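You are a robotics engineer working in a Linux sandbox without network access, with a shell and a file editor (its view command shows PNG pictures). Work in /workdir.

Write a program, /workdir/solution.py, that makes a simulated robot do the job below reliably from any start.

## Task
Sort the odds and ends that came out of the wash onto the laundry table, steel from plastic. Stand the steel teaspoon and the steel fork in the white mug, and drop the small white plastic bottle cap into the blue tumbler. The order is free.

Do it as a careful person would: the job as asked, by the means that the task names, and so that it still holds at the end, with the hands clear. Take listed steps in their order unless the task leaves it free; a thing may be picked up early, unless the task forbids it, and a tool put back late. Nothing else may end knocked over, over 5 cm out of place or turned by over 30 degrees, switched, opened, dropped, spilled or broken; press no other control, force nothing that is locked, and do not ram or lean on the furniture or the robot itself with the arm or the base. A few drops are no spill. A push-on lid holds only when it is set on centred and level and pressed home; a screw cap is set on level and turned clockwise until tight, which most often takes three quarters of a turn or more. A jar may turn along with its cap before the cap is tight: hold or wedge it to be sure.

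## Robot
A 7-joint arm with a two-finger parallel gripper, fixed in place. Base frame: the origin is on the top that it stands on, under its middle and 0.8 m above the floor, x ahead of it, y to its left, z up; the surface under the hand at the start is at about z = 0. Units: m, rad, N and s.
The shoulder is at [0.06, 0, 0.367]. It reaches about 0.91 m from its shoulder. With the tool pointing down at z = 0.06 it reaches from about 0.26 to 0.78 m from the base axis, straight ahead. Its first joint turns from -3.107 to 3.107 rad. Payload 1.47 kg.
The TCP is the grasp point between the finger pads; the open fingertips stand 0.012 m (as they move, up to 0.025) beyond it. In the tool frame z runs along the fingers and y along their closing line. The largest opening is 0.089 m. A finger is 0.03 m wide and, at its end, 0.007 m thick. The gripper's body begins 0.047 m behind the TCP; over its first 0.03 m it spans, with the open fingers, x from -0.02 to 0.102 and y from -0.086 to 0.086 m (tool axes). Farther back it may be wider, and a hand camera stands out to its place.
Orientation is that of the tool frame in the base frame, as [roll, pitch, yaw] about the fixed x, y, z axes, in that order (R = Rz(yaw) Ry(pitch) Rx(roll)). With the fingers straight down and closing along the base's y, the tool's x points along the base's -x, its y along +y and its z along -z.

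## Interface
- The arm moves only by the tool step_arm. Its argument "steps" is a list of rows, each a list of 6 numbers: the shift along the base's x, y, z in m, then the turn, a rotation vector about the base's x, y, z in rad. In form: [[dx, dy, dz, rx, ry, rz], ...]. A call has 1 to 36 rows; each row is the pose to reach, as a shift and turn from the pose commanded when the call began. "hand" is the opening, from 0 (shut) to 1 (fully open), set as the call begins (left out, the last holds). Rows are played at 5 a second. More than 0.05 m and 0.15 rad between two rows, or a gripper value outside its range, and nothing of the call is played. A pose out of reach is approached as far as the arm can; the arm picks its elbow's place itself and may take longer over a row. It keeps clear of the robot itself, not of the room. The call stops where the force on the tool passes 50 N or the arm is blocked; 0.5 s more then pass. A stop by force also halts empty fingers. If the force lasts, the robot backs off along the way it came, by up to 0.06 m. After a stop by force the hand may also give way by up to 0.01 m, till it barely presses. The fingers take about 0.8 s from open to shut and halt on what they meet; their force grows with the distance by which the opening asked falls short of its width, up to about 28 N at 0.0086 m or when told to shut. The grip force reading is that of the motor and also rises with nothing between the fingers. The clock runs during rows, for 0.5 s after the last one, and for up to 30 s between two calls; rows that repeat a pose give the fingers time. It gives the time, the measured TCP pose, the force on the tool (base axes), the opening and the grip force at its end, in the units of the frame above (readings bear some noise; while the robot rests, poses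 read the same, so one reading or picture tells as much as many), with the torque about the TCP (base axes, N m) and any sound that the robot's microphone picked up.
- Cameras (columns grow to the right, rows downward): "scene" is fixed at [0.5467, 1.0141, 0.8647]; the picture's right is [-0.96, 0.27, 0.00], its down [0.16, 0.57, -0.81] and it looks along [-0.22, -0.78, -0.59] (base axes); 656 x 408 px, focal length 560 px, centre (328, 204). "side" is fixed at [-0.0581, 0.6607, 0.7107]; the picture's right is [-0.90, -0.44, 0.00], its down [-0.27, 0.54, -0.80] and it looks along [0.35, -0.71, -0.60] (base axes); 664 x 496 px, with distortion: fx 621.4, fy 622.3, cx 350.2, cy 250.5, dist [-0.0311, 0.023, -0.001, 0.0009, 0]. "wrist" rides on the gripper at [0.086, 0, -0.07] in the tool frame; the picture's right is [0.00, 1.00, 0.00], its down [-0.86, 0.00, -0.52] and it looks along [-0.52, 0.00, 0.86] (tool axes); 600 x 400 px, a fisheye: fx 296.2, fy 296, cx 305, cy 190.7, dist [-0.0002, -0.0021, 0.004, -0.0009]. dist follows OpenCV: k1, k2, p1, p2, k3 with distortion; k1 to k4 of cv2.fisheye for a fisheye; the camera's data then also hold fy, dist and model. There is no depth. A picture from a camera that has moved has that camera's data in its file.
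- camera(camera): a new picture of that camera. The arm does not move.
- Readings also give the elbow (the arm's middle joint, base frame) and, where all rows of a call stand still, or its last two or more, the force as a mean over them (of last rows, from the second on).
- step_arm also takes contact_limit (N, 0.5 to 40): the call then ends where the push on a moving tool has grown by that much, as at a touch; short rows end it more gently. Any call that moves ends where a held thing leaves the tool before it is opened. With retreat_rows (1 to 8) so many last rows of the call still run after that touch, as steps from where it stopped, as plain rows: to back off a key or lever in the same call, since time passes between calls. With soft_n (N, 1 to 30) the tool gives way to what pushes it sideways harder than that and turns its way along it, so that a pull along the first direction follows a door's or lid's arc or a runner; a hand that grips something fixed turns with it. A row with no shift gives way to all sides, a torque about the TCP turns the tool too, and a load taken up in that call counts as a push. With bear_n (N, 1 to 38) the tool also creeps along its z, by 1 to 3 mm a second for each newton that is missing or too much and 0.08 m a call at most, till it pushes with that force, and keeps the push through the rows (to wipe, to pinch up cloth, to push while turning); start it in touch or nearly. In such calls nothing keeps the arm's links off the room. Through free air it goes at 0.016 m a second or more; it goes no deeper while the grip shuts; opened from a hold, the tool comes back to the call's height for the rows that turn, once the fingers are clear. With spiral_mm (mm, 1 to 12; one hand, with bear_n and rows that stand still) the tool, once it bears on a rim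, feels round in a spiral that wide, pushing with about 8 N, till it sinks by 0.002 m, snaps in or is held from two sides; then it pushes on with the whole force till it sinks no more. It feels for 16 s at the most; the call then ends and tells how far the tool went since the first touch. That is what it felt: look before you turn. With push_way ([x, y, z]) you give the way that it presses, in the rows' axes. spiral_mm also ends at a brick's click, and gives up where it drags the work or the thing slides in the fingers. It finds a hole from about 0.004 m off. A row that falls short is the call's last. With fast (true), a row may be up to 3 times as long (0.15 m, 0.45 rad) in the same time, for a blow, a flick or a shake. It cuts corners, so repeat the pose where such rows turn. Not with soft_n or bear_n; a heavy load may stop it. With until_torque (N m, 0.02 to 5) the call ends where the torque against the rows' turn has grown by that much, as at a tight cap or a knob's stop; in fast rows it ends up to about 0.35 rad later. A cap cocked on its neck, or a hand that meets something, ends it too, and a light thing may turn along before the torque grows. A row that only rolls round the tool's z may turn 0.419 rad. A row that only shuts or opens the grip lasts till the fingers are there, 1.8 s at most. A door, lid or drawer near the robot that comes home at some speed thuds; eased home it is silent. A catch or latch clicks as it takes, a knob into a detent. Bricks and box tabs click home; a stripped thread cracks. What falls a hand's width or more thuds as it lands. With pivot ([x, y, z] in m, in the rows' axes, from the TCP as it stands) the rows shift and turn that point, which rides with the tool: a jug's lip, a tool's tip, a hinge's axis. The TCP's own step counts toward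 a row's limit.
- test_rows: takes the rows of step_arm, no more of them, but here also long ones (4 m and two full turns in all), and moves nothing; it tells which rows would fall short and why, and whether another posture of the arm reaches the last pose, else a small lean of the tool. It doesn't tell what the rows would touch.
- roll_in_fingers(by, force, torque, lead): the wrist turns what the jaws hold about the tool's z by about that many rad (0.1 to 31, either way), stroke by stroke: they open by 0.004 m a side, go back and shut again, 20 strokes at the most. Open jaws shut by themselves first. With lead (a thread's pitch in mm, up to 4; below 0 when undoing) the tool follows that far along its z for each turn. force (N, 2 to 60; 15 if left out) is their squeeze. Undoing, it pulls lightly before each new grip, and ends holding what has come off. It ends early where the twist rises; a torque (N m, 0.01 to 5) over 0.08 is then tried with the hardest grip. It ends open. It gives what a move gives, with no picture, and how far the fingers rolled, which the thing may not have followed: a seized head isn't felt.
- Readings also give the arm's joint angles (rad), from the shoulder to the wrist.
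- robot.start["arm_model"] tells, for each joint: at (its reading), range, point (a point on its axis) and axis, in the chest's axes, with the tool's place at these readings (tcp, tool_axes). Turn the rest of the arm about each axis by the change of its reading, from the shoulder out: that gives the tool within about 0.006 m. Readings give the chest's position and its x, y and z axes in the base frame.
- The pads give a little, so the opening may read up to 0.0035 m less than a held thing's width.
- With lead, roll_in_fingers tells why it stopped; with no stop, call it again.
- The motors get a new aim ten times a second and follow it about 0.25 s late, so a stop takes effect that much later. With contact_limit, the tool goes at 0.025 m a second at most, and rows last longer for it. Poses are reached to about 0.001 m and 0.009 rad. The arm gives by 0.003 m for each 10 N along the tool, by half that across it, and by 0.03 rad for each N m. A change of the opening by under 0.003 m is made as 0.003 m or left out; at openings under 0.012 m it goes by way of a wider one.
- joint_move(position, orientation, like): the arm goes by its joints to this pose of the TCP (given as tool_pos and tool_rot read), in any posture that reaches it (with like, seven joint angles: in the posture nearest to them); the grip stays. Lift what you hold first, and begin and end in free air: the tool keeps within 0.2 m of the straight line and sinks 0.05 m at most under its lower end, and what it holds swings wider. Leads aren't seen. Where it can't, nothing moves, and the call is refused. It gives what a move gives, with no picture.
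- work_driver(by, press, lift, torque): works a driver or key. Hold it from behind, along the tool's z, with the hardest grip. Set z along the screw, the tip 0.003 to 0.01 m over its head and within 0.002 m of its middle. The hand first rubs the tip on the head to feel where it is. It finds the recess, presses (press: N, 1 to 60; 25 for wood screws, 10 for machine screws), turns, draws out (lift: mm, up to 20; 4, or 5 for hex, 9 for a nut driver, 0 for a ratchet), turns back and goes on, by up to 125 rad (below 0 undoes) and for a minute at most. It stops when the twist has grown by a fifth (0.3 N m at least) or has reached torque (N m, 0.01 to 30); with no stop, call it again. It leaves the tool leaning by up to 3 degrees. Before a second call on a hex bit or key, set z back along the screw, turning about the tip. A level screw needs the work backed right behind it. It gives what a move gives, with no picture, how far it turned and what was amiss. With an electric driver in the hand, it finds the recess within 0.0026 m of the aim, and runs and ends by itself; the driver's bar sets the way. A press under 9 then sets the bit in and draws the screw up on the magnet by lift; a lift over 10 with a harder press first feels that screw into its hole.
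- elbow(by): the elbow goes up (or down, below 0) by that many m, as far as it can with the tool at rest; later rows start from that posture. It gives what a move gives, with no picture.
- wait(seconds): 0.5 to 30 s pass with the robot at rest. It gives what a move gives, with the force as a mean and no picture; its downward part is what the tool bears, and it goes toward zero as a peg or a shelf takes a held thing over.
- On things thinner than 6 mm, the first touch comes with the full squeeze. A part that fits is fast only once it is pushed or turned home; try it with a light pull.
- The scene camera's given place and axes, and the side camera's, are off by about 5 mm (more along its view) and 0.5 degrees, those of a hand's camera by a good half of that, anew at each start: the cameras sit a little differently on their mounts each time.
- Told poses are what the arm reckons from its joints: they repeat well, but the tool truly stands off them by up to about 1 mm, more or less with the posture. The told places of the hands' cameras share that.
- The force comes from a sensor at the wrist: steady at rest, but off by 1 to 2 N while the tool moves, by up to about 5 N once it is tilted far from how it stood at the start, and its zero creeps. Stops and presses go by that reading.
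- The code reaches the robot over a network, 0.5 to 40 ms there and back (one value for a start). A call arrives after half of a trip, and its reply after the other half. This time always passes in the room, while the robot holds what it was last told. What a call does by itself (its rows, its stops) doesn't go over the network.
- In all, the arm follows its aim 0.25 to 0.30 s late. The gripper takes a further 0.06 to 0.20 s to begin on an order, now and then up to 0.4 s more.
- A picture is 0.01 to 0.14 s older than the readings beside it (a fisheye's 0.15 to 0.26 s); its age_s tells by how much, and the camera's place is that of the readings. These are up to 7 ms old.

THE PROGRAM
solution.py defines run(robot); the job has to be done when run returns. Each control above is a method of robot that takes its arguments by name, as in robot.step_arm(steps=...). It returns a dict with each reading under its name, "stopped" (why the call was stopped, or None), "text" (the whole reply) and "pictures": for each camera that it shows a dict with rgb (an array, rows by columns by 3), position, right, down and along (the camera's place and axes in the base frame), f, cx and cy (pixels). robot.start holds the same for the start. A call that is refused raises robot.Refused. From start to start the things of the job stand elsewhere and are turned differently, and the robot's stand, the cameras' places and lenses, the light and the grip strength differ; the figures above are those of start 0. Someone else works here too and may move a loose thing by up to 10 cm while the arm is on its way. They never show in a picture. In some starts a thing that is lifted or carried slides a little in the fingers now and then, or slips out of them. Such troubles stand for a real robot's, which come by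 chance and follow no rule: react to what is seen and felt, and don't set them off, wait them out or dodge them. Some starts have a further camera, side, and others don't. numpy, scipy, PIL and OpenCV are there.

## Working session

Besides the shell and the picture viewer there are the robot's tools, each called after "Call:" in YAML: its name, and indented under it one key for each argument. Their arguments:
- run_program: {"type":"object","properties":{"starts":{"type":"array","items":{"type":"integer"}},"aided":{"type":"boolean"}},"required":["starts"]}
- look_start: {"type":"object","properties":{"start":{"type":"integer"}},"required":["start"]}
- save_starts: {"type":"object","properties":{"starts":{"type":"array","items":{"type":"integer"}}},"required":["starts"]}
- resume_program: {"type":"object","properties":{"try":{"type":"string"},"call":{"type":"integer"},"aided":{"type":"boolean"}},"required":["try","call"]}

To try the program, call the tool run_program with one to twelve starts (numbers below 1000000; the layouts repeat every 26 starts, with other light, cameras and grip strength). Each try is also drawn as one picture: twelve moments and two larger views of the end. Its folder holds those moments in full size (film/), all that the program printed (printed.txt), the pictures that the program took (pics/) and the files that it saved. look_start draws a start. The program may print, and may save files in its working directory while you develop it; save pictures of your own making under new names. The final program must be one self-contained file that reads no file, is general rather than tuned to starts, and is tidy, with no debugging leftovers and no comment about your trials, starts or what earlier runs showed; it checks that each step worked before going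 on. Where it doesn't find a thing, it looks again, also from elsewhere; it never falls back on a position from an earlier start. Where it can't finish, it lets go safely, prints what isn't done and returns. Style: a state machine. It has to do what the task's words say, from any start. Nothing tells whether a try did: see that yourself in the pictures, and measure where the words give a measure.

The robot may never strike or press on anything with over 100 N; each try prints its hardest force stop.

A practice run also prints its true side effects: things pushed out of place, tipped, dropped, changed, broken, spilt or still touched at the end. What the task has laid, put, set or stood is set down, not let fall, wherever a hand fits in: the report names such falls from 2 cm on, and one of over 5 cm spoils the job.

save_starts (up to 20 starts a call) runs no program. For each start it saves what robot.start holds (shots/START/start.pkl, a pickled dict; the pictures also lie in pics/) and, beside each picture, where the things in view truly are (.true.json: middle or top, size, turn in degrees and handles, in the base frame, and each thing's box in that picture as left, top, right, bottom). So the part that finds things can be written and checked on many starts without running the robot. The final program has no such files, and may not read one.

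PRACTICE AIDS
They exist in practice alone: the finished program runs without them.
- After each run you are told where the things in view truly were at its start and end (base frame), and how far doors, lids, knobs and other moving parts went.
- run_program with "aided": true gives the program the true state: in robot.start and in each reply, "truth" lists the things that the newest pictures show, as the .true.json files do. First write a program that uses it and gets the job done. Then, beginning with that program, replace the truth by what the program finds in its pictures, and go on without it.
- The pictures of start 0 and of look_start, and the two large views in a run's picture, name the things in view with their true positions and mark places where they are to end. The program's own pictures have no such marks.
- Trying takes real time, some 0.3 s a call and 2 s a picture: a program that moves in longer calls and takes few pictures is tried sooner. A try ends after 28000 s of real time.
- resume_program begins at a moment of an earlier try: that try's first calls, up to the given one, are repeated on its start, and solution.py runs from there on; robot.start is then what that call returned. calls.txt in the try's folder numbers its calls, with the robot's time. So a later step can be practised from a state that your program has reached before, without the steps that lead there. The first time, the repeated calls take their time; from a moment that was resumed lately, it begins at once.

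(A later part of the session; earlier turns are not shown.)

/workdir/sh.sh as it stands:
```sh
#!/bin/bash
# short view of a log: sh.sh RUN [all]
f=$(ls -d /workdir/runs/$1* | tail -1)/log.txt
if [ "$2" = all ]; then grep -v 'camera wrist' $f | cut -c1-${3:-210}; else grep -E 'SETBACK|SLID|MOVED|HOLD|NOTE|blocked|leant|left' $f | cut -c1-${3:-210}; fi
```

Call:
run_program:
  starts: [2003,2011,2013,2014,2015,2016,2017,2018]
  aided: true

```text
start 2003: the program ran to its end; ended at 243 s after 170 calls; force stops 0; side effects: none; picture: runs/043_start2003/film.png
truly, at the start (base frame, m): teaspoon middle [0.388, -0.06, 0.002], turned 69.0 degrees; fork middle [0.2, 0.122, 0.002], turned 127.0 degrees; bottle cap middle [0.21, -0.025, 0.008], turned -139.0 degrees; plastic tumbler middle [0.305, 0.137, 0.053], turned -89.0 degrees; peg jaw middle [0.187, -0.253, 0.009], turned to -0.0 degrees (shut 0.0, open 18.0); peg jaw middle [0.171, -0.236, 0.009], turned to -0.0 degrees (shut 0.0, open 18.0); clothes peg middle [0.194, -0.259, 0.009], turned -131.0 degrees; clothes peg middle [0.165, -0.23, 0.009], turned 48.0 degrees; clothes peg middle [0.208, -0.274, 0.009], turned 49.0 degrees; peg jaw middle [0.215, -0.28, 0.009], turned to -0.0 degrees (shut 0.0, open 18.0); peg jaw middle [0.15, -0.214, 0.009], turned to -0.0 degrees (shut 0.0, open 18.0); clothes peg middle [0.143, -0.208, 0.009], turned 48.0 degrees; clothes peg middle [0.231, -0.296, 0.009], turned 42.0 degrees; peg jaw middle [0.237, -0.302, 0.009], turned to -0.0 degrees (shut 0.0, open 18.0); clothes peg middle [0.128, -0.193, 0.009], turned -132.0 degrees; peg jaw middle [0.121, -0.187, 0.009], turned to -0.0 degrees (shut 0.0, open 18.0)
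truly, at the end (base frame, m): teaspoon middle [0.54, -0.023, 0.064], turned 96.0 degrees; fork middle [0.548, -0.039, 0.091], turned 124.0 degrees; bottle cap middle [0.308, 0.139, 0.012], turned -109.0 degrees; plastic tumbler middle [0.305, 0.137, 0.053], turned -88.0 degrees; enamel mug middle [0.545, -0.008, 0.043], turned 68.0 degrees
truly, parts that move: peg jaw turns from 0 (shut) to 18 (open) degrees: -0 at the start, -0 to -0 on the way, -0 at the end; peg jaw turns from 0 (shut) to 18 (open) degrees: -0 at the start, -0 to -0 on the way, -0 at the end; peg jaw turns from 0 (shut) to 18 (open) degrees: -0 at the start, -0 to -0 on the way, -0 at the end; peg jaw turns from 0 (shut) to 18 (open) degrees: -0 at the start, -0 to -0 on the way, -0 at the end; peg jaw turns from 0 (shut) to 18 (open) degrees: -0 at the start, -0 to -0 on the way, -0 at the end; peg jaw turns from 0 (shut) to 18 (open) degrees: -0 at the start, -0 to -0 on the way, -0 at the end; laundry window casement turns from 0 (shut) to 70 (open) degrees: 0 at the start, 0 to 0 on the way, 0 at the end; peg jaw turns from 0 (shut) to 18 (open) degrees: -0 at the start, -0 to -0 on the way, -0 at the end
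fork, grasp: the hand did not arrive: stopped in row 9: the held thing left the tool; the commanded pose is now the measured one
The cap is in the tumbler.
The fork is in the mug.
The teaspoon is in the mug.

start 2011: the program ran to its end; ended at 298 s after 195 calls; force stops 0; side effects: none; picture: runs/043_start2011/film.png
truly, at the start (base frame, m): teaspoon middle [0.199, -0.099, 0.002], turned 110.0 degrees; mug top [0.364, -0.366, 0.004], turned 179.0 degrees; fork middle [0.116, -0.202, 0.002], turned 180.0 degrees; bottle cap middle [0.238, -0.209, 0.008], turned 146.0 degrees; plastic tumbler middle [0.351, -0.157, 0.053], turned -53.0 degrees
truly, at the end (base frame, m): teaspoon middle [0.364, -0.371, 0.06], turned 88.0 degrees; mug top [0.363, -0.367, 0.004], turned 179.0 degrees; fork middle [0.354, -0.394, 0.079], turned 56.0 degrees; bottle cap middle [0.35, -0.157, 0.012], turned 161.0 degrees; plastic tumbler middle [0.351, -0.157, 0.053], turned -53.0 degrees; enamel mug middle [0.348, -0.366, 0.043], turned 179.0 degrees; peg jaw middle [-0.046, -0.257, 0.009], turned to -0.0 degrees (shut 0.0, open 18.0); clothes peg middle [-0.046, -0.248, 0.009], turned 3.0 degrees; clothes peg middle [-0.046, -0.227, 0.009], turned -177.0 degrees; clothes peg middle [-0.046, -0.279, 0.009], turned 3.0 degrees; peg jaw middle [-0.046, -0.218, 0.009], turned to -0.0 degrees (shut 0.0, open 18.0); peg jaw middle [-0.046, -0.288, 0.009], turned to -0.0 degrees (shut 0.0, open 18.0); peg jaw middle [-0.046, -0.311, 0.009], turned to -0.0 degrees (shut 0.0, open 18.0); clothes peg middle [-0.046, -0.32, 0.009], turned -176.0 degrees; clothes peg middle [-0.046, -0.341, 0.009], turned 4.0 degrees; peg jaw middle [-0.046, -0.35, 0.009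], turned to -0.0 degrees (shut 0.0, open 18.0)
truly, parts that move: laundry window casement turns from 0 (shut) to 70 (open) degrees: 0 at the start, 0 to 0 on the way, 0 at the end; peg jaw turns from 0 (shut) to 18 (open) degrees: -0 at the start, -0 to -0 on the way, -0 at the end; peg jaw turns from 0 (shut) to 18 (open) degrees: -0 at the start, -0 to -0 on the way, -0 at the end; peg jaw turns from 0 (shut) to 18 (open) degrees: -0 at the start, -0 to -0 on the way, -0 at the end; peg jaw turns from 0 (shut) to 18 (open) degrees: -0 at the start, -0 to -0 on the way, -0 at the end; peg jaw turns from 0 (shut) to 18 (open) degrees: -0 at the start, -0 to -0 on the way, -0 at the end; peg jaw turns from 0 (shut) to 18 (open) degrees: -0 at the start, -0 to -0 on the way, -0 at the end; peg jaw turns from 0 (shut) to 18 (open) degrees: -0 at the start, -0 to -0 on the way, -0 at the end
teaspoon, grasp: the hand did not arrive: stopped in row 10: the held thing left the tool; the commanded pose is now the measured one
teaspoon, grasp: it has been moved
The cap is in the tumbler.
The fork is in the mug.

start 2013: the program ran to its end; ended at 347 s after 221 calls; force stops 0; side effects: none; picture: runs/043_start2013/film.png
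truly, at the start (base frame, m): teaspoon middle [0.387, -0.144, 0.002], turned 100.0 degrees; mug top [0.432, 0.042, 0.004], turned -35.0 degrees; fork middle [0.238, 0.029, 0.002], turned 107.0 degrees; bottle cap middle [0.3, -0.233, 0.008], turned 27.0 degrees; plastic tumbler middle [0.291, 0.238, 0.053], turned -46.0 degrees; enamel mug middle [0.444, 0.033, 0.043], turned -35.0 degrees
truly, at the end (base frame, m): teaspoon middle [0.421, 0.041, 0.06], turned 45.0 degrees; mug top [0.432, 0.042, 0.004], turned -35.0 degrees; fork middle [0.423, 0.014, 0.079], turned 90.0 degrees; bottle cap middle [0.287, 0.236, 0.012], turned 70.0 degrees; plastic tumbler middle [0.291, 0.239, 0.053], turned -46.0 degrees; enamel mug middle [0.444, 0.033, 0.043], turned -35.0 degrees
truly, parts that move: peg jaw turns from 0 (shut) to 18 (open) degrees: -0 at the start, -0 to -0 on the way, -0 at the end; peg jaw turns from 0 (shut) to 18 (open) degrees: -0 at the start, -0 to -0 on the way, -0 at the end; peg jaw turns from 0 (shut) to 18 (open) degrees: -0 at the start, -0 to -0 on the way, -0 at the end; peg jaw turns from 0 (shut) to 18 (open) degrees: -0 at the start, -0 to -0 on the way, -0 at the end; peg jaw turns from 0 (shut) to 18 (open) degrees: -0 at the start, -0 to -0 on the way, -0 at the end; peg jaw turns from 0 (shut) to 18 (open) degrees: -0 at the start, -0 to -0 on the way, -0 at the end; peg jaw turns from 0 (shut) to 18 (open) degrees: -0 at the start, -0 to -0 on the way, -0 at the end; peg jaw turns from 0 (shut) to 18 (open) degrees: -0 at the start, -0 to -0 on the way, -0 at the end
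fork, grasp: it has been moved
The cap is in the tumbler.
The fork is in the mug.
The teaspoon is in the mug.

start 2014: the program ran to its end; ended at 576 s after 389 calls; force stops 0; side effects: none; picture: runs/043_start2014/film.png
truly, at the start (base frame, m): teaspoon middle [0.101, -0.179, 0.002], turned -99.0 degrees; mug top [0.164, -0.343, 0.004], turned 156.0 degrees; fork middle [0.215, -0.065, 0.002], turned -160.0 degrees; bottle cap middle [0.181, -0.24, 0.008], turned 95.0 degrees; plastic tumbler middle [0.335, -0.229, 0.053], turned 128.0 degrees; enamel mug middle [0.15, -0.337, 0.043], turned 156.0 degrees; laundry window casement middle [0.083, -0.549, 0.692], turned to 0.0 degrees (shut 0.0, open 70.0); peg jaw middle [-0.046, -0.35, 0.009], turned to -0.0 degrees (shut 0.0, open 18.0); clothes peg middle [-0.046, -0.341, 0.009], turned 4.0 degrees; clothes peg middle [-0.046, -0.32, 0.009], turned -176.0 degrees; clothes peg middle [-0.046, -0.372, 0.009], turned -3.0 degrees; peg jaw middle [-0.046, -0.381, 0.009], turned to -0.0 degrees (shut 0.0, open 18.0); peg jaw middle [-0.046, -0.311, 0.009], turned to -0.0 degrees (shut 0.0, open 18.0); peg jaw middle [-0.046, -0.288, 0.009], turned to -0.0 degrees (shut 0.0, open 18.0); peg jaw middle [-0.046, -0.404, 0.009], turned to -0.0 degrees (shut 0.0, open 18.0); clothes peg middle [-0.046, -0.279, 0.009], turned 3.0 degrees
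truly, at the end (base frame, m): teaspoon middle [0.27, -0.242, 0.062], turned -168.0 degrees; mug top [0.164, -0.343, 0.004], turned 156.0 degrees; fork middle [0.15, -0.366, 0.077], turned 61.0 degrees; bottle cap middle [0.34, -0.23, 0.012], turned -132.0 degrees; plastic tumbler middle [0.336, -0.229, 0.053], turned 128.0 degrees; enamel mug middle [0.15, -0.337, 0.043], turned 156.0 degrees
truly, parts that move: laundry window casement turns from 0 (shut) to 70 (open) degrees: 0 at the start, 0 to 0 on the way, 0 at the end; peg jaw turns from 0 (shut) to 18 (open) degrees: -0 at the start, -0 to -0 on the way, -0 at the end; peg jaw turns from 0 (shut) to 18 (open) degrees: -0 at the start, -0 to -0 on the way, -0 at the end; peg jaw turns from 0 (shut) to 18 (open) degrees: -0 at the start, -0 to -0 on the way, -0 at the end; peg jaw turns from 0 (shut) to 18 (open) degrees: -0 at the start, -0 to -0 on the way, -0 at the end; peg jaw turns from 0 (shut) to 18 (open) degrees: -0 at the start, -0 to -0 on the way, -0 at the end; peg jaw turns from 0 (shut) to 18 (open) degrees: -0 at the start, -0 to -0 on the way, -0 at the end; peg jaw turns from 0 (shut) to 18 (open) degrees: -0 at the start, -0 to -0 on the way, -0 at the end
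cap, grasp: the hand did not arrive: stopped in row 9: the held thing left the tool; the commanded pose is now the measured one
fork, carry: the arm did not arrive: the held thing left the tool; the commanded pose is now the measured one
fork, grasp: the hand did not arrive: stopped in row 11: the held thing left the tool; the commanded pose is now the measured one
teaspoon, grasp: the jaws shut to 0.0252 m, not to 0.0120 m

start 2015: the program ran to its end; ended at 250 s after 169 calls; force stops 0; side effects: none; picture: runs/043_start2015/film.png
truly, at the start (base frame, m): teaspoon middle [0.438, -0.021, 0.002], turned 126.0 degrees; fork middle [0.21, 0.066, 0.002], turned -166.0 degrees; bottle cap middle [0.286, -0.101, 0.008], turned -177.0 degrees; plastic tumbler middle [0.345, 0.273, 0.053], turned -70.0 degrees; enamel mug middle [0.515, 0.066, 0.043], turned 54.0 degrees
truly, at the end (base frame, m): teaspoon middle [0.506, 0.064, 0.068], turned 91.0 degrees; mug top [0.506, 0.054, 0.004], turned 53.0 degrees; fork middle [0.532, 0.048, 0.077], turned 169.0 degrees; bottle cap middle [0.34, 0.278, 0.012], turned -177.0 degrees; plastic tumbler middle [0.345, 0.273, 0.053], turned -70.0 degrees; enamel mug middle [0.515, 0.066, 0.043], turned 53.0 degrees; clothes peg middle [0.163, -0.157, 0.009], turned -132.0 degrees; clothes peg middle [0.178, -0.173, 0.009], turned 48.0 degrees; peg jaw middle [0.185, -0.179, 0.009], turned to -0.0 degrees (shut 0.0, open 18.0); peg jaw middle [0.157, -0.151, 0.009], turned to -0.0 degrees (shut 0.0, open 18.0); clothes peg middle [0.266, -0.26, 0.009], turned 42.0 degrees; peg jaw middle [0.272, -0.267, 0.009], turned to -0.0 degrees (shut 0.0, open 18.0); peg jaw middle [0.288, -0.283, 0.009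], turned to -0.0 degrees (shut 0.0, open 18.0); clothes peg middle [0.295, -0.289, 0.009], turned -132.0 degrees; peg jaw middle [0.104, -0.216, 0.009], turned to -0.0 degrees (shut 0.0, open 18.0); clothes peg middle [0.12, -0.231, 0.009], turned 46.0 degrees
truly, parts that move: peg jaw turns from 0 (shut) to 18 (open) degrees: -0 at the start, -0 to -0 on the way, -0 at the end; peg jaw turns from 0 (shut) to 18 (open) degrees: -0 at the start, -0 to -0 on the way, -0 at the end; peg jaw turns from 0 (shut) to 18 (open) degrees: -0 at the start, -0 to -0 on the way, -0 at the end; peg jaw turns from 0 (shut) to 18 (open) degrees: -0 at the start, -0 to -0 on the way, -0 at the end; peg jaw turns from 0 (shut) to 18 (open) degrees: -0 at the start, -0 to -0 on the way, -0 at the end; peg jaw turns from 0 (shut) to 18 (open) degrees: -0 at the start, -0 to -0 on the way, -0 at the end; peg jaw turns from 0 (shut) to 18 (open) degrees: -0 at the start, -0 to -0 on the way, -0 at the end; peg jaw turns from 0 (shut) to 18 (open) degrees: -0 at the start, -0 to -0 on the way, -0 at the end
cap, grasp: the jaws shut to 0.0280 m, not to 0.0340 m
The cap is in the tumbler.
The fork is in the mug.
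The teaspoon is in the mug.

start 2016: the program ran to its end; ended at 207 s after 144 calls; force stops 0; side effects: none; picture: runs/043_start2016/film.png
truly, at the start (base frame, m): teaspoon middle [0.189, -0.179, 0.002], turned -173.0 degrees; mug top [0.389, -0.259, 0.004], turned -94.0 degrees; fork middle [0.215, -0.07, 0.002], turned -157.0 degrees; bottle cap middle [0.172, -0.28, 0.008], turned 18.0 degrees; plastic tumbler middle [0.393, 0.004, 0.053], turned -114.0 degrees; enamel mug middle [0.388, -0.274, 0.043], turned -94.0 degrees
truly, at the end (base frame, m): teaspoon middle [0.395, -0.249, 0.068], turned 93.0 degrees; mug top [0.389, -0.259, 0.004], turned -94.0 degrees; fork middle [0.416, -0.259, 0.078], turned -179.0 degrees; bottle cap middle [0.392, 0.005, 0.012], turned 87.0 degrees; plastic tumbler middle [0.393, 0.004, 0.053], turned -114.0 degrees; enamel mug middle [0.388, -0.274, 0.043], turned -94.0 degrees; peg jaw middle [-0.046, -0.257, 0.009], turned to -0.0 degrees (shut 0.0, open 18.0); clothes peg middle [-0.046, -0.248, 0.009], turned 3.0 degrees; clothes peg middle [-0.046, -0.227, 0.009], turned -177.0 degrees; clothes peg middle [-0.046, -0.279, 0.009], turned 3.0 degrees; peg jaw middle [-0.046, -0.218, 0.009], turned to -0.0 degrees (shut 0.0, open 18.0); peg jaw middle [-0.046, -0.288, 0.009], turned to -0.0 degrees (shut 0.0, open 18.0); peg jaw middle [-0.046, -0.311, 0.009], turned to -0.0 degrees (shut 0.0, open 18.0); clothes peg middle [-0.046, -0.32, 0.009], turned -176.0 degrees; clothes peg middle [-0.046, -0.341, 0.009], turned 4.0 degrees; peg jaw middle [-0.046, -0.35, 0.009], turned to -0.0 degrees (shut 0.0, open 18.0)
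truly, parts that move: laundry window casement turns from 0 (shut) to 70 (open) degrees: 0 at the start, 0 to 0 on the way, 0 at the end; peg jaw turns from 0 (shut) to 18 (open) degrees: -0 at the start, -0 to -0 on the way, -0 at the end; peg jaw turns from 0 (shut) to 18 (open) degrees: -0 at the start, -0 to -0 on the way, -0 at the end; peg jaw turns from 0 (shut) to 18 (open) degrees: -0 at the start, -0 to -0 on the way, -0 at the end; peg jaw turns from 0 (shut) to 18 (open) degrees: -0 at the start, -0 to -0 on the way, -0 at the end; peg jaw turns from 0 (shut) to 18 (open) degrees: -0 at the start, -0 to -0 on the way, -0 at the end; peg jaw turns from 0 (shut) to 18 (open) degrees: -0 at the start, -0 to -0 on the way, -0 at the end; peg jaw turns from 0 (shut) to 18 (open) degrees: -0 at the start, -0 to -0 on the way, -0 at the end
The cap is in the tumbler.
The fork is in the mug.
The teaspoon is in the mug.

start 2017: the program ran to its end; ended at 1444 s after 1107 calls; force stops 0; side effects: teaspoon was dropped, not set down; picture: runs/043_start2017/film.png
truly, at the start (base frame, m): teaspoon middle [0.192, 0.074, 0.002], turned 81.0 degrees; fork middle [0.301, -0.001, 0.002], turned 78.0 degrees; bottle cap middle [0.376, -0.205, 0.008], turned 102.0 degrees; plastic tumbler middle [0.19, 0.268, 0.053], turned 130.0 degrees; clothes peg middle [0.229, -0.223, 0.009], turned -131.0 degrees; peg jaw middle [0.222, -0.217, 0.009], turned to -0.0 degrees (shut 0.0, open 18.0); peg jaw middle [0.207, -0.201, 0.009], turned to -0.0 degrees (shut 0.0, open 18.0); clothes peg middle [0.244, -0.239, 0.009], turned 49.0 degrees; clothes peg middle [0.2, -0.195, 0.009], turned 48.0 degrees; peg jaw middle [0.251, -0.245, 0.009],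 turned to -0.0 degrees (shut 0.0, open 18.0); peg jaw middle [0.185, -0.179, 0.009], turned to -0.0 degrees (shut 0.0, open 18.0); clothes peg middle [0.266, -0.26, 0.009], turned 42.0 degrees; clothes peg middle [0.178, -0.173, 0.009], turned 48.0 degrees; peg jaw middle [0.272, -0.267, 0.009], turned to -0.0 degrees (shut 0.0, open 18.0); clothes peg middle [0.163, -0.157, 0.009], turned -132.0 degrees; peg jaw middle [0.288, -0.283, 0.009], turned to -0.0 degrees (shut 0.0, open 18.0)
truly, at the end (base frame, m): teaspoon middle [0.557, 0.111, 0.088], turned 32.0 degrees; fork middle [0.585, 0.076, 0.078], turned 119.0 degrees; bottle cap middle [0.308, 0.357, 0.017], turned -46.0 degrees; plastic tumbler middle [0.19, 0.268, 0.053], turned 130.0 degrees; peg jaw middle [0.157, -0.151, 0.009], turned to -0.0 degrees (shut 0.0, open 18.0); clothes peg middle [0.163, -0.157, 0.009], turned -132.0 degrees; clothes peg middle [0.178, -0.173, 0.009], turned 48.0 degrees; peg jaw middle [0.185, -0.179, 0.009], turned to -0.0 degrees (shut 0.0, open 18.0); enamel mug middle [0.567, 0.088, 0.043], turned -117.0 degrees; clothes peg middle [0.2, -0.195, 0.009], turned 48.0 degrees; peg jaw middle [0.207, -0.201, 0.009], turned to -0.0 degrees (shut 0.0, open 18.0); peg jaw middle [0.222, -0.217, 0.009], turned to -0.0 degrees (shut 0.0, open 18.0); clothes peg middle [0.229, -0.223, 0.009], turned -131.0 degrees; clothes peg middle [0.244, -0.239, 0.009], turned 49.0 degrees; peg jaw middle [0.251, -0.245, 0.009], turned to -0.0 degrees (shut 0.0, open 18.0)
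truly, parts that move: peg jaw turns from 0 (shut) to 18 (open) degrees: -0 at the start, -0 to -0 on the way, -0 at the end; peg jaw turns from 0 (shut) to 18 (open) degrees: -0 at the start, -0 to -0 on the way, -0 at the end; peg jaw turns from 0 (shut) to 18 (open) degrees: -0 at the start, -0 to -0 on the way, -0 at the end; peg jaw turns from 0 (shut) to 18 (open) degrees: -0 at the start, -0 to -0 on the way, -0 at the end; peg jaw turns from 0 (shut) to 18 (open) degrees: -0 at the start, -0 to -0 on the way, -0 at the end; peg jaw turns from 0 (shut) to 18 (open) degrees: -0 at the start, -0 to -0 on the way, -0 at the end; peg jaw turns from 0 (shut) to 18 (open) degrees: -0 at the start, -0 to -0 on the way, -0 at the end; laundry window casement turns from 0 (shut) to 70 (open) degrees: 0 at the start, 0 to 0 on the way, 0 at the end
cap, carry: the arm did not arrive: the held thing left the tool; the commanded pose is now the measured one
cap, verify: it is not to be seen in the tumbler
cap, inspect: the cap is not where it was
cap, inspect: the cap is not where it was
Not done: the cap was not seen to be in the tumbler.

start 2018: the program ran to its end; ended at 245 s after 165 calls; force stops 0; side effects: none; picture: runs/043_start2018/film.png
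truly, at the start (base frame, m): teaspoon middle [0.206, -0.096, 0.002], turned 151.0 degrees; fork middle [0.171, -0.21, 0.002], turned -9.0 degrees; bottle cap middle [0.208, -0.357, 0.008], turned 93.0 degrees; plastic tumbler middle [0.377, 0.088, 0.053], turned -83.0 degrees; enamel mug middle [0.416, -0.181, 0.043], turned -16.0 degrees; laundry window casement middle [0.133, -0.499, 0.692], turned to 0.0 degrees (shut 0.0, open 70.0); clothes peg middle [0.004, -0.27, 0.009], turned -176.0 degrees; peg jaw middle [0.004, -0.261, 0.009], turned to -0.0 degrees (shut 0.0, open 18.0); peg jaw middle [0.004, -0.238, 0.009], turned to -0.0 degrees (shut 0.0, open 18.0); clothes peg middle [0.004, -0.291, 0.009], turned 4.0 degrees; peg jaw middle [0.004, -0.3, 0.009], turned to -0.0 degrees (shut 0.0, open 18.0); clothes peg middle [0.004, -0.229, 0.009], turned 3.0 degrees; peg jaw middle [0.004, -0.207, 0.009], turned to -0.0 degrees (shut 0.0, open 18.0); clothes peg middle [0.004, -0.322, 0.009], turned -3.0 degrees; clothes peg middle [0.004, -0.198, 0.009], turned 3.0 degrees; peg jaw middle [0.004, -0.331, 0.009], turned to -0.0 degrees (shut 0.0, open 18.0)
truly, at the end (base frame, m): teaspoon middle [0.411, -0.172, 0.069], turned 30.0 degrees; mug top [0.402, -0.177, 0.004], turned -16.0 degrees; fork middle [0.415, -0.2, 0.077], turned 120.0 degrees; bottle cap middle [0.377, 0.085, 0.021], turned 166.0 degrees; plastic tumbler middle [0.377, 0.087, 0.053], turned -83.0 degrees; enamel mug middle [0.417, -0.181, 0.043], turned -16.0 degrees; peg jaw middle [0.004, -0.168, 0.009], turned to -0.0 degrees (shut 0.0, open 18.0); clothes peg middle [0.004, -0.177, 0.009], turned -177.0 degrees; clothes peg middle [0.004, -0.198, 0.009], turned 3.0 degrees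; peg jaw middle [0.004, -0.207, 0.009], turned to -0.0 degrees (shut 0.0, open 18.0); clothes peg middle [0.004, -0.229, 0.009], turned 3.0 degrees; peg jaw middle [0.004, -0.238, 0.009], turned to -0.0 degrees (shut 0.0, open 18.0); peg jaw middle [0.004, -0.261, 0.009], turned to -0.0 degrees (shut 0.0, open 18.0); clothes peg middle [0.004, -0.27, 0.009], turned -176.0 degrees; clothes peg middle [0.004, -0.291, 0.009], turned 4.0 degrees; peg jaw middle [0.004, -0.3, 0.009], turned to -0.0 degrees (shut 0.0, open 18.0)
truly, parts that move: laundry window casement turns from 0 (shut) to 70 (open) degrees: 0 at the start, 0 to 0 on the way, 0 at the end; peg jaw turns from 0 (shut) to 18 (open) degrees: -0 at the start, -0 to -0 on the way, -0 at the end; peg jaw turns from 0 (shut) to 18 (open) degrees: -0 at the start, -0 to -0 on the way, -0 at the end; peg jaw turns from 0 (shut) to 18 (open) degrees: -0 at the start, -0 to -0 on the way, -0 at the end; peg jaw turns from 0 (shut) to 18 (open) degrees: -0 at the start, -0 to -0 on the way, -0 at the end; peg jaw turns from 0 (shut) to 18 (open) degrees: -0 at the start, -0 to -0 on the way, -0 at the end; peg jaw turns from 0 (shut) to 18 (open) degrees: -0 at the start, -0 to -0 on the way, -0 at the end; peg jaw turns from 0 (shut) to 18 (open) degrees: -0 at the start, -0 to -0 on the way, -0 at the end
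The cap is in the tumbler.
The fork is in the mug.
The teaspoon is in the mug.
```

```bash
cd /workdir; cat runs/043_start2014/printed.txt; ./sh.sh 043_start2014 | cut -c1-200; grep -n 'STATE' runs/043_start2014/log.txt | tail -30 | awk '{printf "%s %s %s; ", $1,$2,$3}'
```

```text
cap, grasp: the hand did not arrive: stopped in row 9: the held thing left the tool; the commanded pose is now the measured one
fork, carry: the arm did not arrive: the held thing left the tool; the commanded pose is now the measured one
fork, grasp: the hand did not arrive: stopped in row 11: the held thing left the tool; the commanded pose is now the measured one
teaspoon, grasp: the jaws shut to 0.0252 m, not to 0.0120 m
   NOTE floor 0.37
  24 step_arm  cl= t=44.0 p=[ 0.1794 -0.24    0.1429] f=[ 0.3 -0.1 -0.2] m=[0.01 0.06 0.01] w=0.0276 g=0.1  LEFT  off=[-48.4  13.5 104.8] SLID
SETBACK cap grasp the hand did not arrive: stopped in row 9: the held thing left the tool; the commanded pose is now the measured one
   NOTE floor 0.41
  57 step_arm 0.6067415730337079 cl= t=86.4 p=[ 0.3302 -0.23    0.1445] f=[ 0.1 -0.1  0. ] m=[0.   0.03 0.01] w=0.0539 g=0.0    off=[ -3.   -0.9 110.9] SLID
   NOTE floor 1.18
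   HOLD pitch 0A w=0.0170 shift=False spine=[ 0.018   0.      0.0228 -0.167   0.      0.0228]
   NOTE lies True
  85 joint_move  cl= t=133.2 p=[ 0.4004 -0.3632  0.2451] f=[ 0.5 -0.1 -0.4] m=[-0.01  0.02 -0.02] w=0.014 g=27.7 dq=0.03   off=[-0.3  0.1  7. ] SLID
  86 joint_move  cl= t=134.0 p=[ 0.4008 -0.3631  0.2457] f=[ 0.  -0.6  0. ] m=[ 0.06 -0.01  0.03] w=0.0 g=22.2 dq=0.37 LEFT  off=[-71.1 -74.8 163.1] SLID heard: thud
SETBACK fork carry the arm did not arrive: the held thing left the tool; the commanded pose is now the measured one
   HOLD pitch -10B w=0.0170 shift=False spine=[-0.0454  0.      0.0334  0.1368 -0.      0.0013]
   NOTE lies True
  110 step_arm  cl= t=171.0 p=[ 0.3961 -0.3673  0.1434] f=[ 0.2 -0.3 -0.3] m=[0.02 0.02 0.01] w=0.0 g=23.0  LEFT  off=[ 13.8   1.5 114.7] SLID heard: thud
SETBACK fork grasp the hand did not arrive: stopped in row 11: the held thing left the tool; the commanded pose is now the measured one
   HOLD pitch -10A w=0.0170 shift=False spine=[ 0.0346  0.      0.0315 -0.1476 -0.     -0.0006]
   NOTE lies True
  155 step_arm 0.3707865168539326 cl= t=235.2 p=[ 0.1511 -0.3646  0.1475] f=[-0.1 -0.2 -0.1] m=[-0.03  0.    0.  ] w=0.0329 g=0.0    off=[-10.    0.4   8. ] SLID
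   NOTE standing fork 0.55 lean 37 true lean -39 z 0.077 d=[1.4686 2.0269 2.7933]
   NOTE standing fork 0.56 lean 37 true lean -39 z 0.077 d=[1.3868 1.8815 2.8618]
   HOLD pitch 0B w=0.0120 shift=True spine=[-0.076   0.      0.0228  0.054   0.      0.0228]
   NOTE lies True
SETBACK teaspoon grasp the jaws shut to 0.0252 m, not to 0.0120 m
   NOTE standing fork 0.49 lean 37 true lean -39 z 0.077 d=[0.3813 2.2868 2.8673]
   HOLD pitch -15B w=0.0120 shift=True spine=[-0.0377  0.      0.0369  0.0879 -0.      0.0032]
   NOTE lies True
   NOTE standing fork 0.57 lean 36 true lean -39 z 0.077 d=[0.5633 2.3388 3.44  ]
   HOLD pitch 0B w=0.0120 shift=False spine=[-0.018   0.      0.0228  0.112  -0.      0.0228]
   NOTE lies True
  244 joint_move  cl= t=384.6 p=[ 0.2303 -0.2562  0.2422] f=[-0.1 -0.2  0.2] m=[ 0.   -0.01  0.02] w=0.0 g=21.5 dq=0.05 LEFT  off=[102.8  10.5  85.4] SLID
SETBACK teaspoon carry the arm did not arrive: the held thing left the tool; the commanded pose is now the measured one
   NOTE standing fork 0.52 lean 39 true lean -39 z 0.077 d=[0.0089 0.3149 0.8946]
   NOTE standing spoon 0.18 lean 15 true lean 0 z 0.062 d=[ -89.0764 -117.5256   14.7575]
   NOTE standing fork 0.55 lean 37 true lean -39 z 0.077 d=[0.8937 1.7994 2.7646]
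   NOTE standing spoon 0.13 lean 10 true lean 0 z 0.062 d=[-131.0764 -111.4912   15.9853]
SETBACK teaspoon verify it is not to be seen in the mug
   NOTE standing fork 0.52 lean 38 true lean -39 z 0.077 d=[0.1891 0.9266 1.9484]
   NOTE standing spoon 0.16 lean 30 true lean 0 z 0.062 d=[ -89.9547 -108.264     0.3985]
   NOTE standing fork 0.56 lean 36 true lean -39 z 0.077 d=[1.1351 1.985  3.4601]
   NOTE standing spoon 0.14 lean 19 true lean 0 z 0.062 d=[-113.2138  -92.9165    7.3291]
SETBACK teaspoon verify it is not to be seen in the mug
   NOTE standing fork 0.56 lean 39 true lean -39 z 0.077 d=[-0.5543  0.672   0.9335]
   NOTE standing spoon 0.21 lean 7 true lean 0 z 0.062 d=[ -87.1194 -105.5252   10.5603]
212:STATE inspect teaspoon; 216:STATE approach teaspoon; 223:STATE grasp teaspoon; 233:STATE recover teaspoon; 236:STATE choose teaspoon; 237:STATE search teaspoon; 243:STATE aim teaspoon; 248:STATE inspect teaspoon; 252:STATE approach teaspoon; 260:STATE grasp teaspoon; 270:STATE set_down teaspoon; 278:STATE choose teaspoon; 279:STATE search teaspoon; 284:STATE aim teaspoon; 289:STATE inspect teaspoon; 293:STATE approach teaspoon; 300:STATE grasp teaspoon; 311:STATE carry teaspoon; 319:STATE recover teaspoon; 320:STATE verify teaspoon; 337:STATE recover teaspoon; 338:STATE choose teaspoon; 339:STATE search teaspoon; 397:STATE verify teaspoon; 411:STATE recover teaspoon; 412:STATE choose teaspoon; 413:STATE search teaspoon; 474:STATE verify teaspoon; 481:STATE choose teaspoon; 482:STATE review teaspoon; 
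```

View /workdir/runs/043_start2014/film.png

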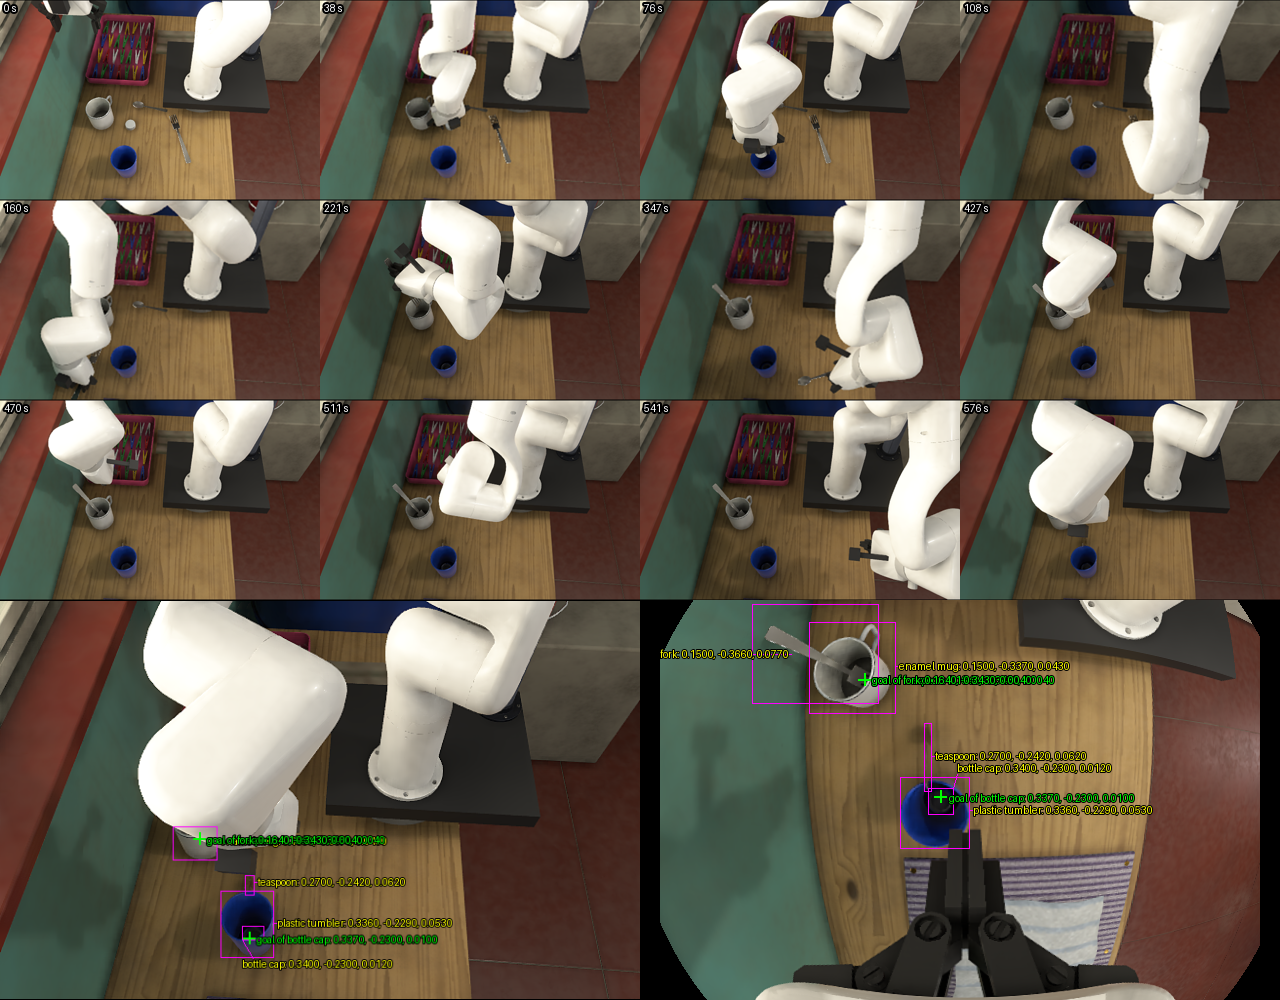

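```bash
cd /workdir; sed -n 300,322p runs/043_start2014/log.txt | cut -c1-220; echo; ./sh.sh 043_start2017 | grep -v 'NOTE floor' | cut -c1-190 | head -70
```

```text
STATE grasp teaspoon [749s]
  230 step_arm  cl=3.5 t=364.5 p=[ 0.3315 -0.0236  0.0315] f=[ 0.4 -0.2  0.1] m=[0.03 0.07 0.  ] w=0.0329 g=0.0   
  231 step_arm  cl=2.5 t=366.0 p=[ 0.3332 -0.0241  0.0262] f=[ 0.3 -0.3  0.1] m=[0.04 0.05 0.01] w=0.0329 g=0.1   
  232 step_arm  cl= t=367.4 p=[ 0.3334 -0.0241  0.0253] f=[ 0.4 -0.4  0. ] m=[0.05 0.07 0.01] w=0.0329 g=0.0   
  233 step_arm  cl= t=368.7 p=[ 0.3334 -0.0241  0.0252] f=[ 0.2 -0.4  0.1] m=[0.05 0.04 0.01] w=0.0329 g=0.1   
  234 step_arm  cl= t=370.1 p=[ 0.3333 -0.0241  0.0247] f=[ 0.5 -0.5  1.5] m=[0.01 0.06 0.  ] w=0.0329 g=0.0   
  235 step_arm  cl= t=371.4 p=[ 0.3333 -0.0241  0.0247] f=[-0.1 -0.6  3.4] m=[0.08 0.04 0.01] w=0.0329 g=0.1   
  237 camera wrist cl= t=372.4 p=[ 0.3333 -0.0241  0.0247] f=[-0.2 -0.5  3.3] m=[0.06 0.02 0.  ] w=0.0329 g=0.0   
   NOTE lies True
  238 step_arm 0.0 cl= t=373.9 p=[ 0.3331 -0.0242  0.0249] f=[-1.6  0.5  8.4] m=[0.1  0.11 0.02] w=0.0101 g=28.2   
  239 step_arm  cl= t=376.9 p=[ 0.3314 -0.024   0.1418] f=[ 0.5  0.  -0.3] m=[-0.01  0.08  0.01] w=0.0101 g=28.1    off=[ 0.3 -0.4  0.1]
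STATE carry teaspoon [782s]
   ROUTE careful 4 dq=2.7 0.9s
  240 joint_move  cl= t=379.9 p=[ 0.3295 -0.0381  0.2034] f=[ 0.  -0.3 -0.2] m=[0.05 0.01 0.  ] w=0.0101 g=27.7 dq=0.01   off=[-0.2 -0.4 -0.2]
  241 joint_move  cl= t=381.1 p=[ 0.3018 -0.1141  0.2157] f=[ 0.1 -0.3 -0.7] m=[ 0.06 -0.01  0.01] w=0.0101 g=27.9 dq=0.02   off=[ 0.3 -0.3  2. ]
  242 joint_move  cl= t=382.2 p=[ 0.2633 -0.1905  0.2417] f=[-0.1 -0.2  0. ] m=[ 0.   -0.02  0.  ] w=0.0101 g=27.8 dq=0.02   off=[ 0.6 -0.4  2. ]
  243 joint_move  cl= t=383.0 p=[ 0.2617 -0.2009  0.2485] f=[ 0.2 -0.3 -0.3] m=[ 0.02 -0.01  0.04] w=0.0101 g=28.3 dq=0.01   off=[ 0.6 -0.3  1.5]
  244 joint_move  cl= t=384.6 p=[ 0.2303 -0.2562  0.2422] f=[-0.1 -0.2  0.2] m=[ 0.   -0.01  0.02] w=0.0 g=21.5 dq=0.05 LEFT  off=[102.8  10.5  85.4] SLID
SETBACK teaspoon carry the arm did not arrive: the held thing left the tool; the commanded pose is now the measured one
STATE recover teaspoon [799s]
STATE verify teaspoon [799s]
  245 joint_move  cl= t=386.6 p=[ 0.1822 -0.2236  0.1967] f=[ 0.2 -0.2 -0.1] m=[0.03 0.02 0.03] w=0.0 g=21.6 dq=0.02  
  246 joint_move  cl= t=388.4 p=[ 0.1884 -0.3247  0.241 ] f=[ 0.4  0.3 -0.3] m=[-0.04  0.08 -0.01] w=0.0 g=21.4 dq=0.01  

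  34 joint_move  cl= t=59.3 p=[0.2915 0.253  0.1782] f=[-1.4  1.5 -0.2] m=[-0.08 -0.12 -0.03] w=0.0275 g=0.0 dq=0.36 LEFT  off=[-63.3 -10.4 151.3] SLID heard: thud
SETBACK cap carry the arm did not arrive: the held thing left the tool; the commanded pose is now the measured one
   MOVED cap [0.328, 0.336, 0.017] -> [0.308, 0.357, 0.017] -46.0 90
SETBACK cap verify it is not to be seen in the tumbler
SETBACK cap inspect the cap is not where it was
SETBACK cap inspect the cap is not where it was
SETBACK cap inspect the cap is not where it was
SETBACK cap inspect the cap is not where it was
   HOLD pitch 0A w=0.0170 shift=False spine=[ 0.018  -0.      0.0228 -0.167  -0.      0.0228]
   NOTE lies True
  322 step_arm 0.3707865168539326 cl= t=434.7 p=[0.5919 0.0692 0.1639] f=[1.1 0.8 0. ] m=[-0.06  0.08 -0.18] w=0.0331 g=0.1    off=[-7.  -0.1  8.9] SLID
   NOTE standing fork 0.56 lean 36 true lean 39 z 0.077 d=[-0.6816  0.6453  3.5636]
   NOTE standing fork 0.54 lean 37 true lean 39 z 0.077 d=[-0.41    0.0942  2.6784]
   HOLD pitch -30B w=0.0120 shift=True spine=[-0.0466 -0.      0.0581  0.066  -0.     -0.0069]
   NOTE lies True
  406 step_arm  cl=3.5 t=551.7 p=[0.3328 0.1269 0.0433] f=[0.7 0.2 0.4] m=[ 0.01  0.08 -0.02] w=0.0 g=20.9  LEFT  off=[ 7.7  0.6 12.1] SLID
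SETBACK teaspoon set_down it slipped out of the fingers
   NOTE standing fork 0.53 lean 37 true lean 39 z 0.077 d=[0.3056 0.7119 2.6151]
   HOLD pitch 0B w=0.0120 shift=False spine=[-0.018   0.      0.0228  0.112   0.      0.0228]
   NOTE lies True
  497 joint_move  cl= t=671.0 p=[0.4921 0.1177 0.2187] f=[-0.6  0.3 -0.9] m=[ 0.07 -0.11 -0.12] w=0.0 g=21.9 dq=0.44 LEFT  off=[ 84.8 125.3  86.9] SLID
SETBACK teaspoon carry the arm did not arrive: the held thing left the tool; the commanded pose is now the measured one
   NOTE standing fork 0.56 lean 37 true lean 39 z 0.077 d=[-0.5331  2.9291  3.0322]
SETBACK teaspoon verify it is not to be seen in the mug
   NOTE standing fork 0.53 lean 36 true lean 39 z 0.077 d=[-0.2229  1.1569  3.4469]
SETBACK teaspoon inspect the teaspoon is not where it was
   NOTE standing fork 0.52 lean 36 true lean 39 z 0.077 d=[-0.1093  1.8016  3.44  ]
   NOTE standing spoon 0.13 lean 37 true lean 85 z 0.008 d=[ 95.262  -28.7598  49.6945]
   NOTE standing fork 0.53 lean 36 true lean 39 z 0.077 d=[-1.4484  1.159   4.262 ]
   NOTE standing spoon 0.12 lean 26 true lean 85 z 0.008 d=[ 83.3542 -45.3514  60.6422]
SETBACK teaspoon verify it is not to be seen in the mug
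SETBACK cap inspect the cap is not where it was
SETBACK cap verify it is not to be seen in the tumbler
   NOTE standing fork 0.52 lean 36 true lean 39 z 0.077 d=[-0.44    1.8846  3.6696]
   NOTE standing spoon 0.11 lean 36 true lean 85 z 0.008 d=[ 95.209  -28.3157  50.2797]
   HOLD pitch 20A w=0.0120 shift=False spine=[ 0.0256  0.      0.0188 -0.0966  0.      0.0633]
   NOTE lies True
  832 step_arm  cl= t=1093.0 p=[0.5065 0.1887 0.0918] f=[ 0.9  0.2 -0.3] m=[-0.02  0.11 -0.06] w=0.0 g=21.7  LEFT  off=[28.   0.6 50.8] SLID
SETBACK teaspoon grasp the hand did not arrive: stopped in row 6: the held thing left the tool; the commanded pose is now the measured one
   NOTE standing fork 0.56 lean 36 true lean 39 z 0.077 d=[-0.0883  0.7968  3.5408]
SETBACK teaspoon verify it is not to be seen in the mug
   NOTE standing fork 0.55 lean 36 true lean 39 z 0.077 d=[-0.3915  1.8076  3.6696]
   NOTE standing spoon 0.11 lean 26 true lean 85 z 0.008 d=[ 88.4809 -75.7282  56.5732]
   HOLD pitch 0B w=0.0120 shift=False spine=[-0.012  -0.      0.0228  0.118  -0.      0.0228]
   NOTE lies True
SETBACK teaspoon deliver it got stuck on its way into the mug
  937 step_arm 0.3707865168539326 cl= t=1238.1 p=[0.3955 0.115  0.0333] f=[ 0.4  0.  -0.6] m=[ 0.03  0.06 -0.03] w=0.0328 g=0.1    off=[ 0.9 -0.   8.6] SLID
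   NOTE standing fork 0.56 lean 38 true lean 39 z 0.078 d=[0.2697 0.6981 0.8312]
   HOLD pitch 0B w=0.0120 shift=False spine=[-0.023   0.      0.0228  0.107   0.      0.0228]
   NOTE lies True
  1024 joint_move  cl= t=1349.7 p=[0.52   0.1063 0.2041] f=[ 0.8  0.6 -0.2] m=[-0.08  0.1  -0.05] w=0.0 g=21.5 dq=0.03 LEFT  off=[ 18.8 -14.8  81.8] SLID
SETBACK teaspoon carry the arm did not arrive: the held thing left the tool; the commanded pose is now the measured one
   NOTE standing fork 0.36 lean 33 true lean 39 z 0.078 d=[0.237  1.4148 5.798 ]
   NOTE standing spoon 0.27 lean 35 true lean 90 z 0.088 d=[ -4.9915  -2.3834 -28.8115]
SETBACK cap verify it is not to be seen in the tumbler
```

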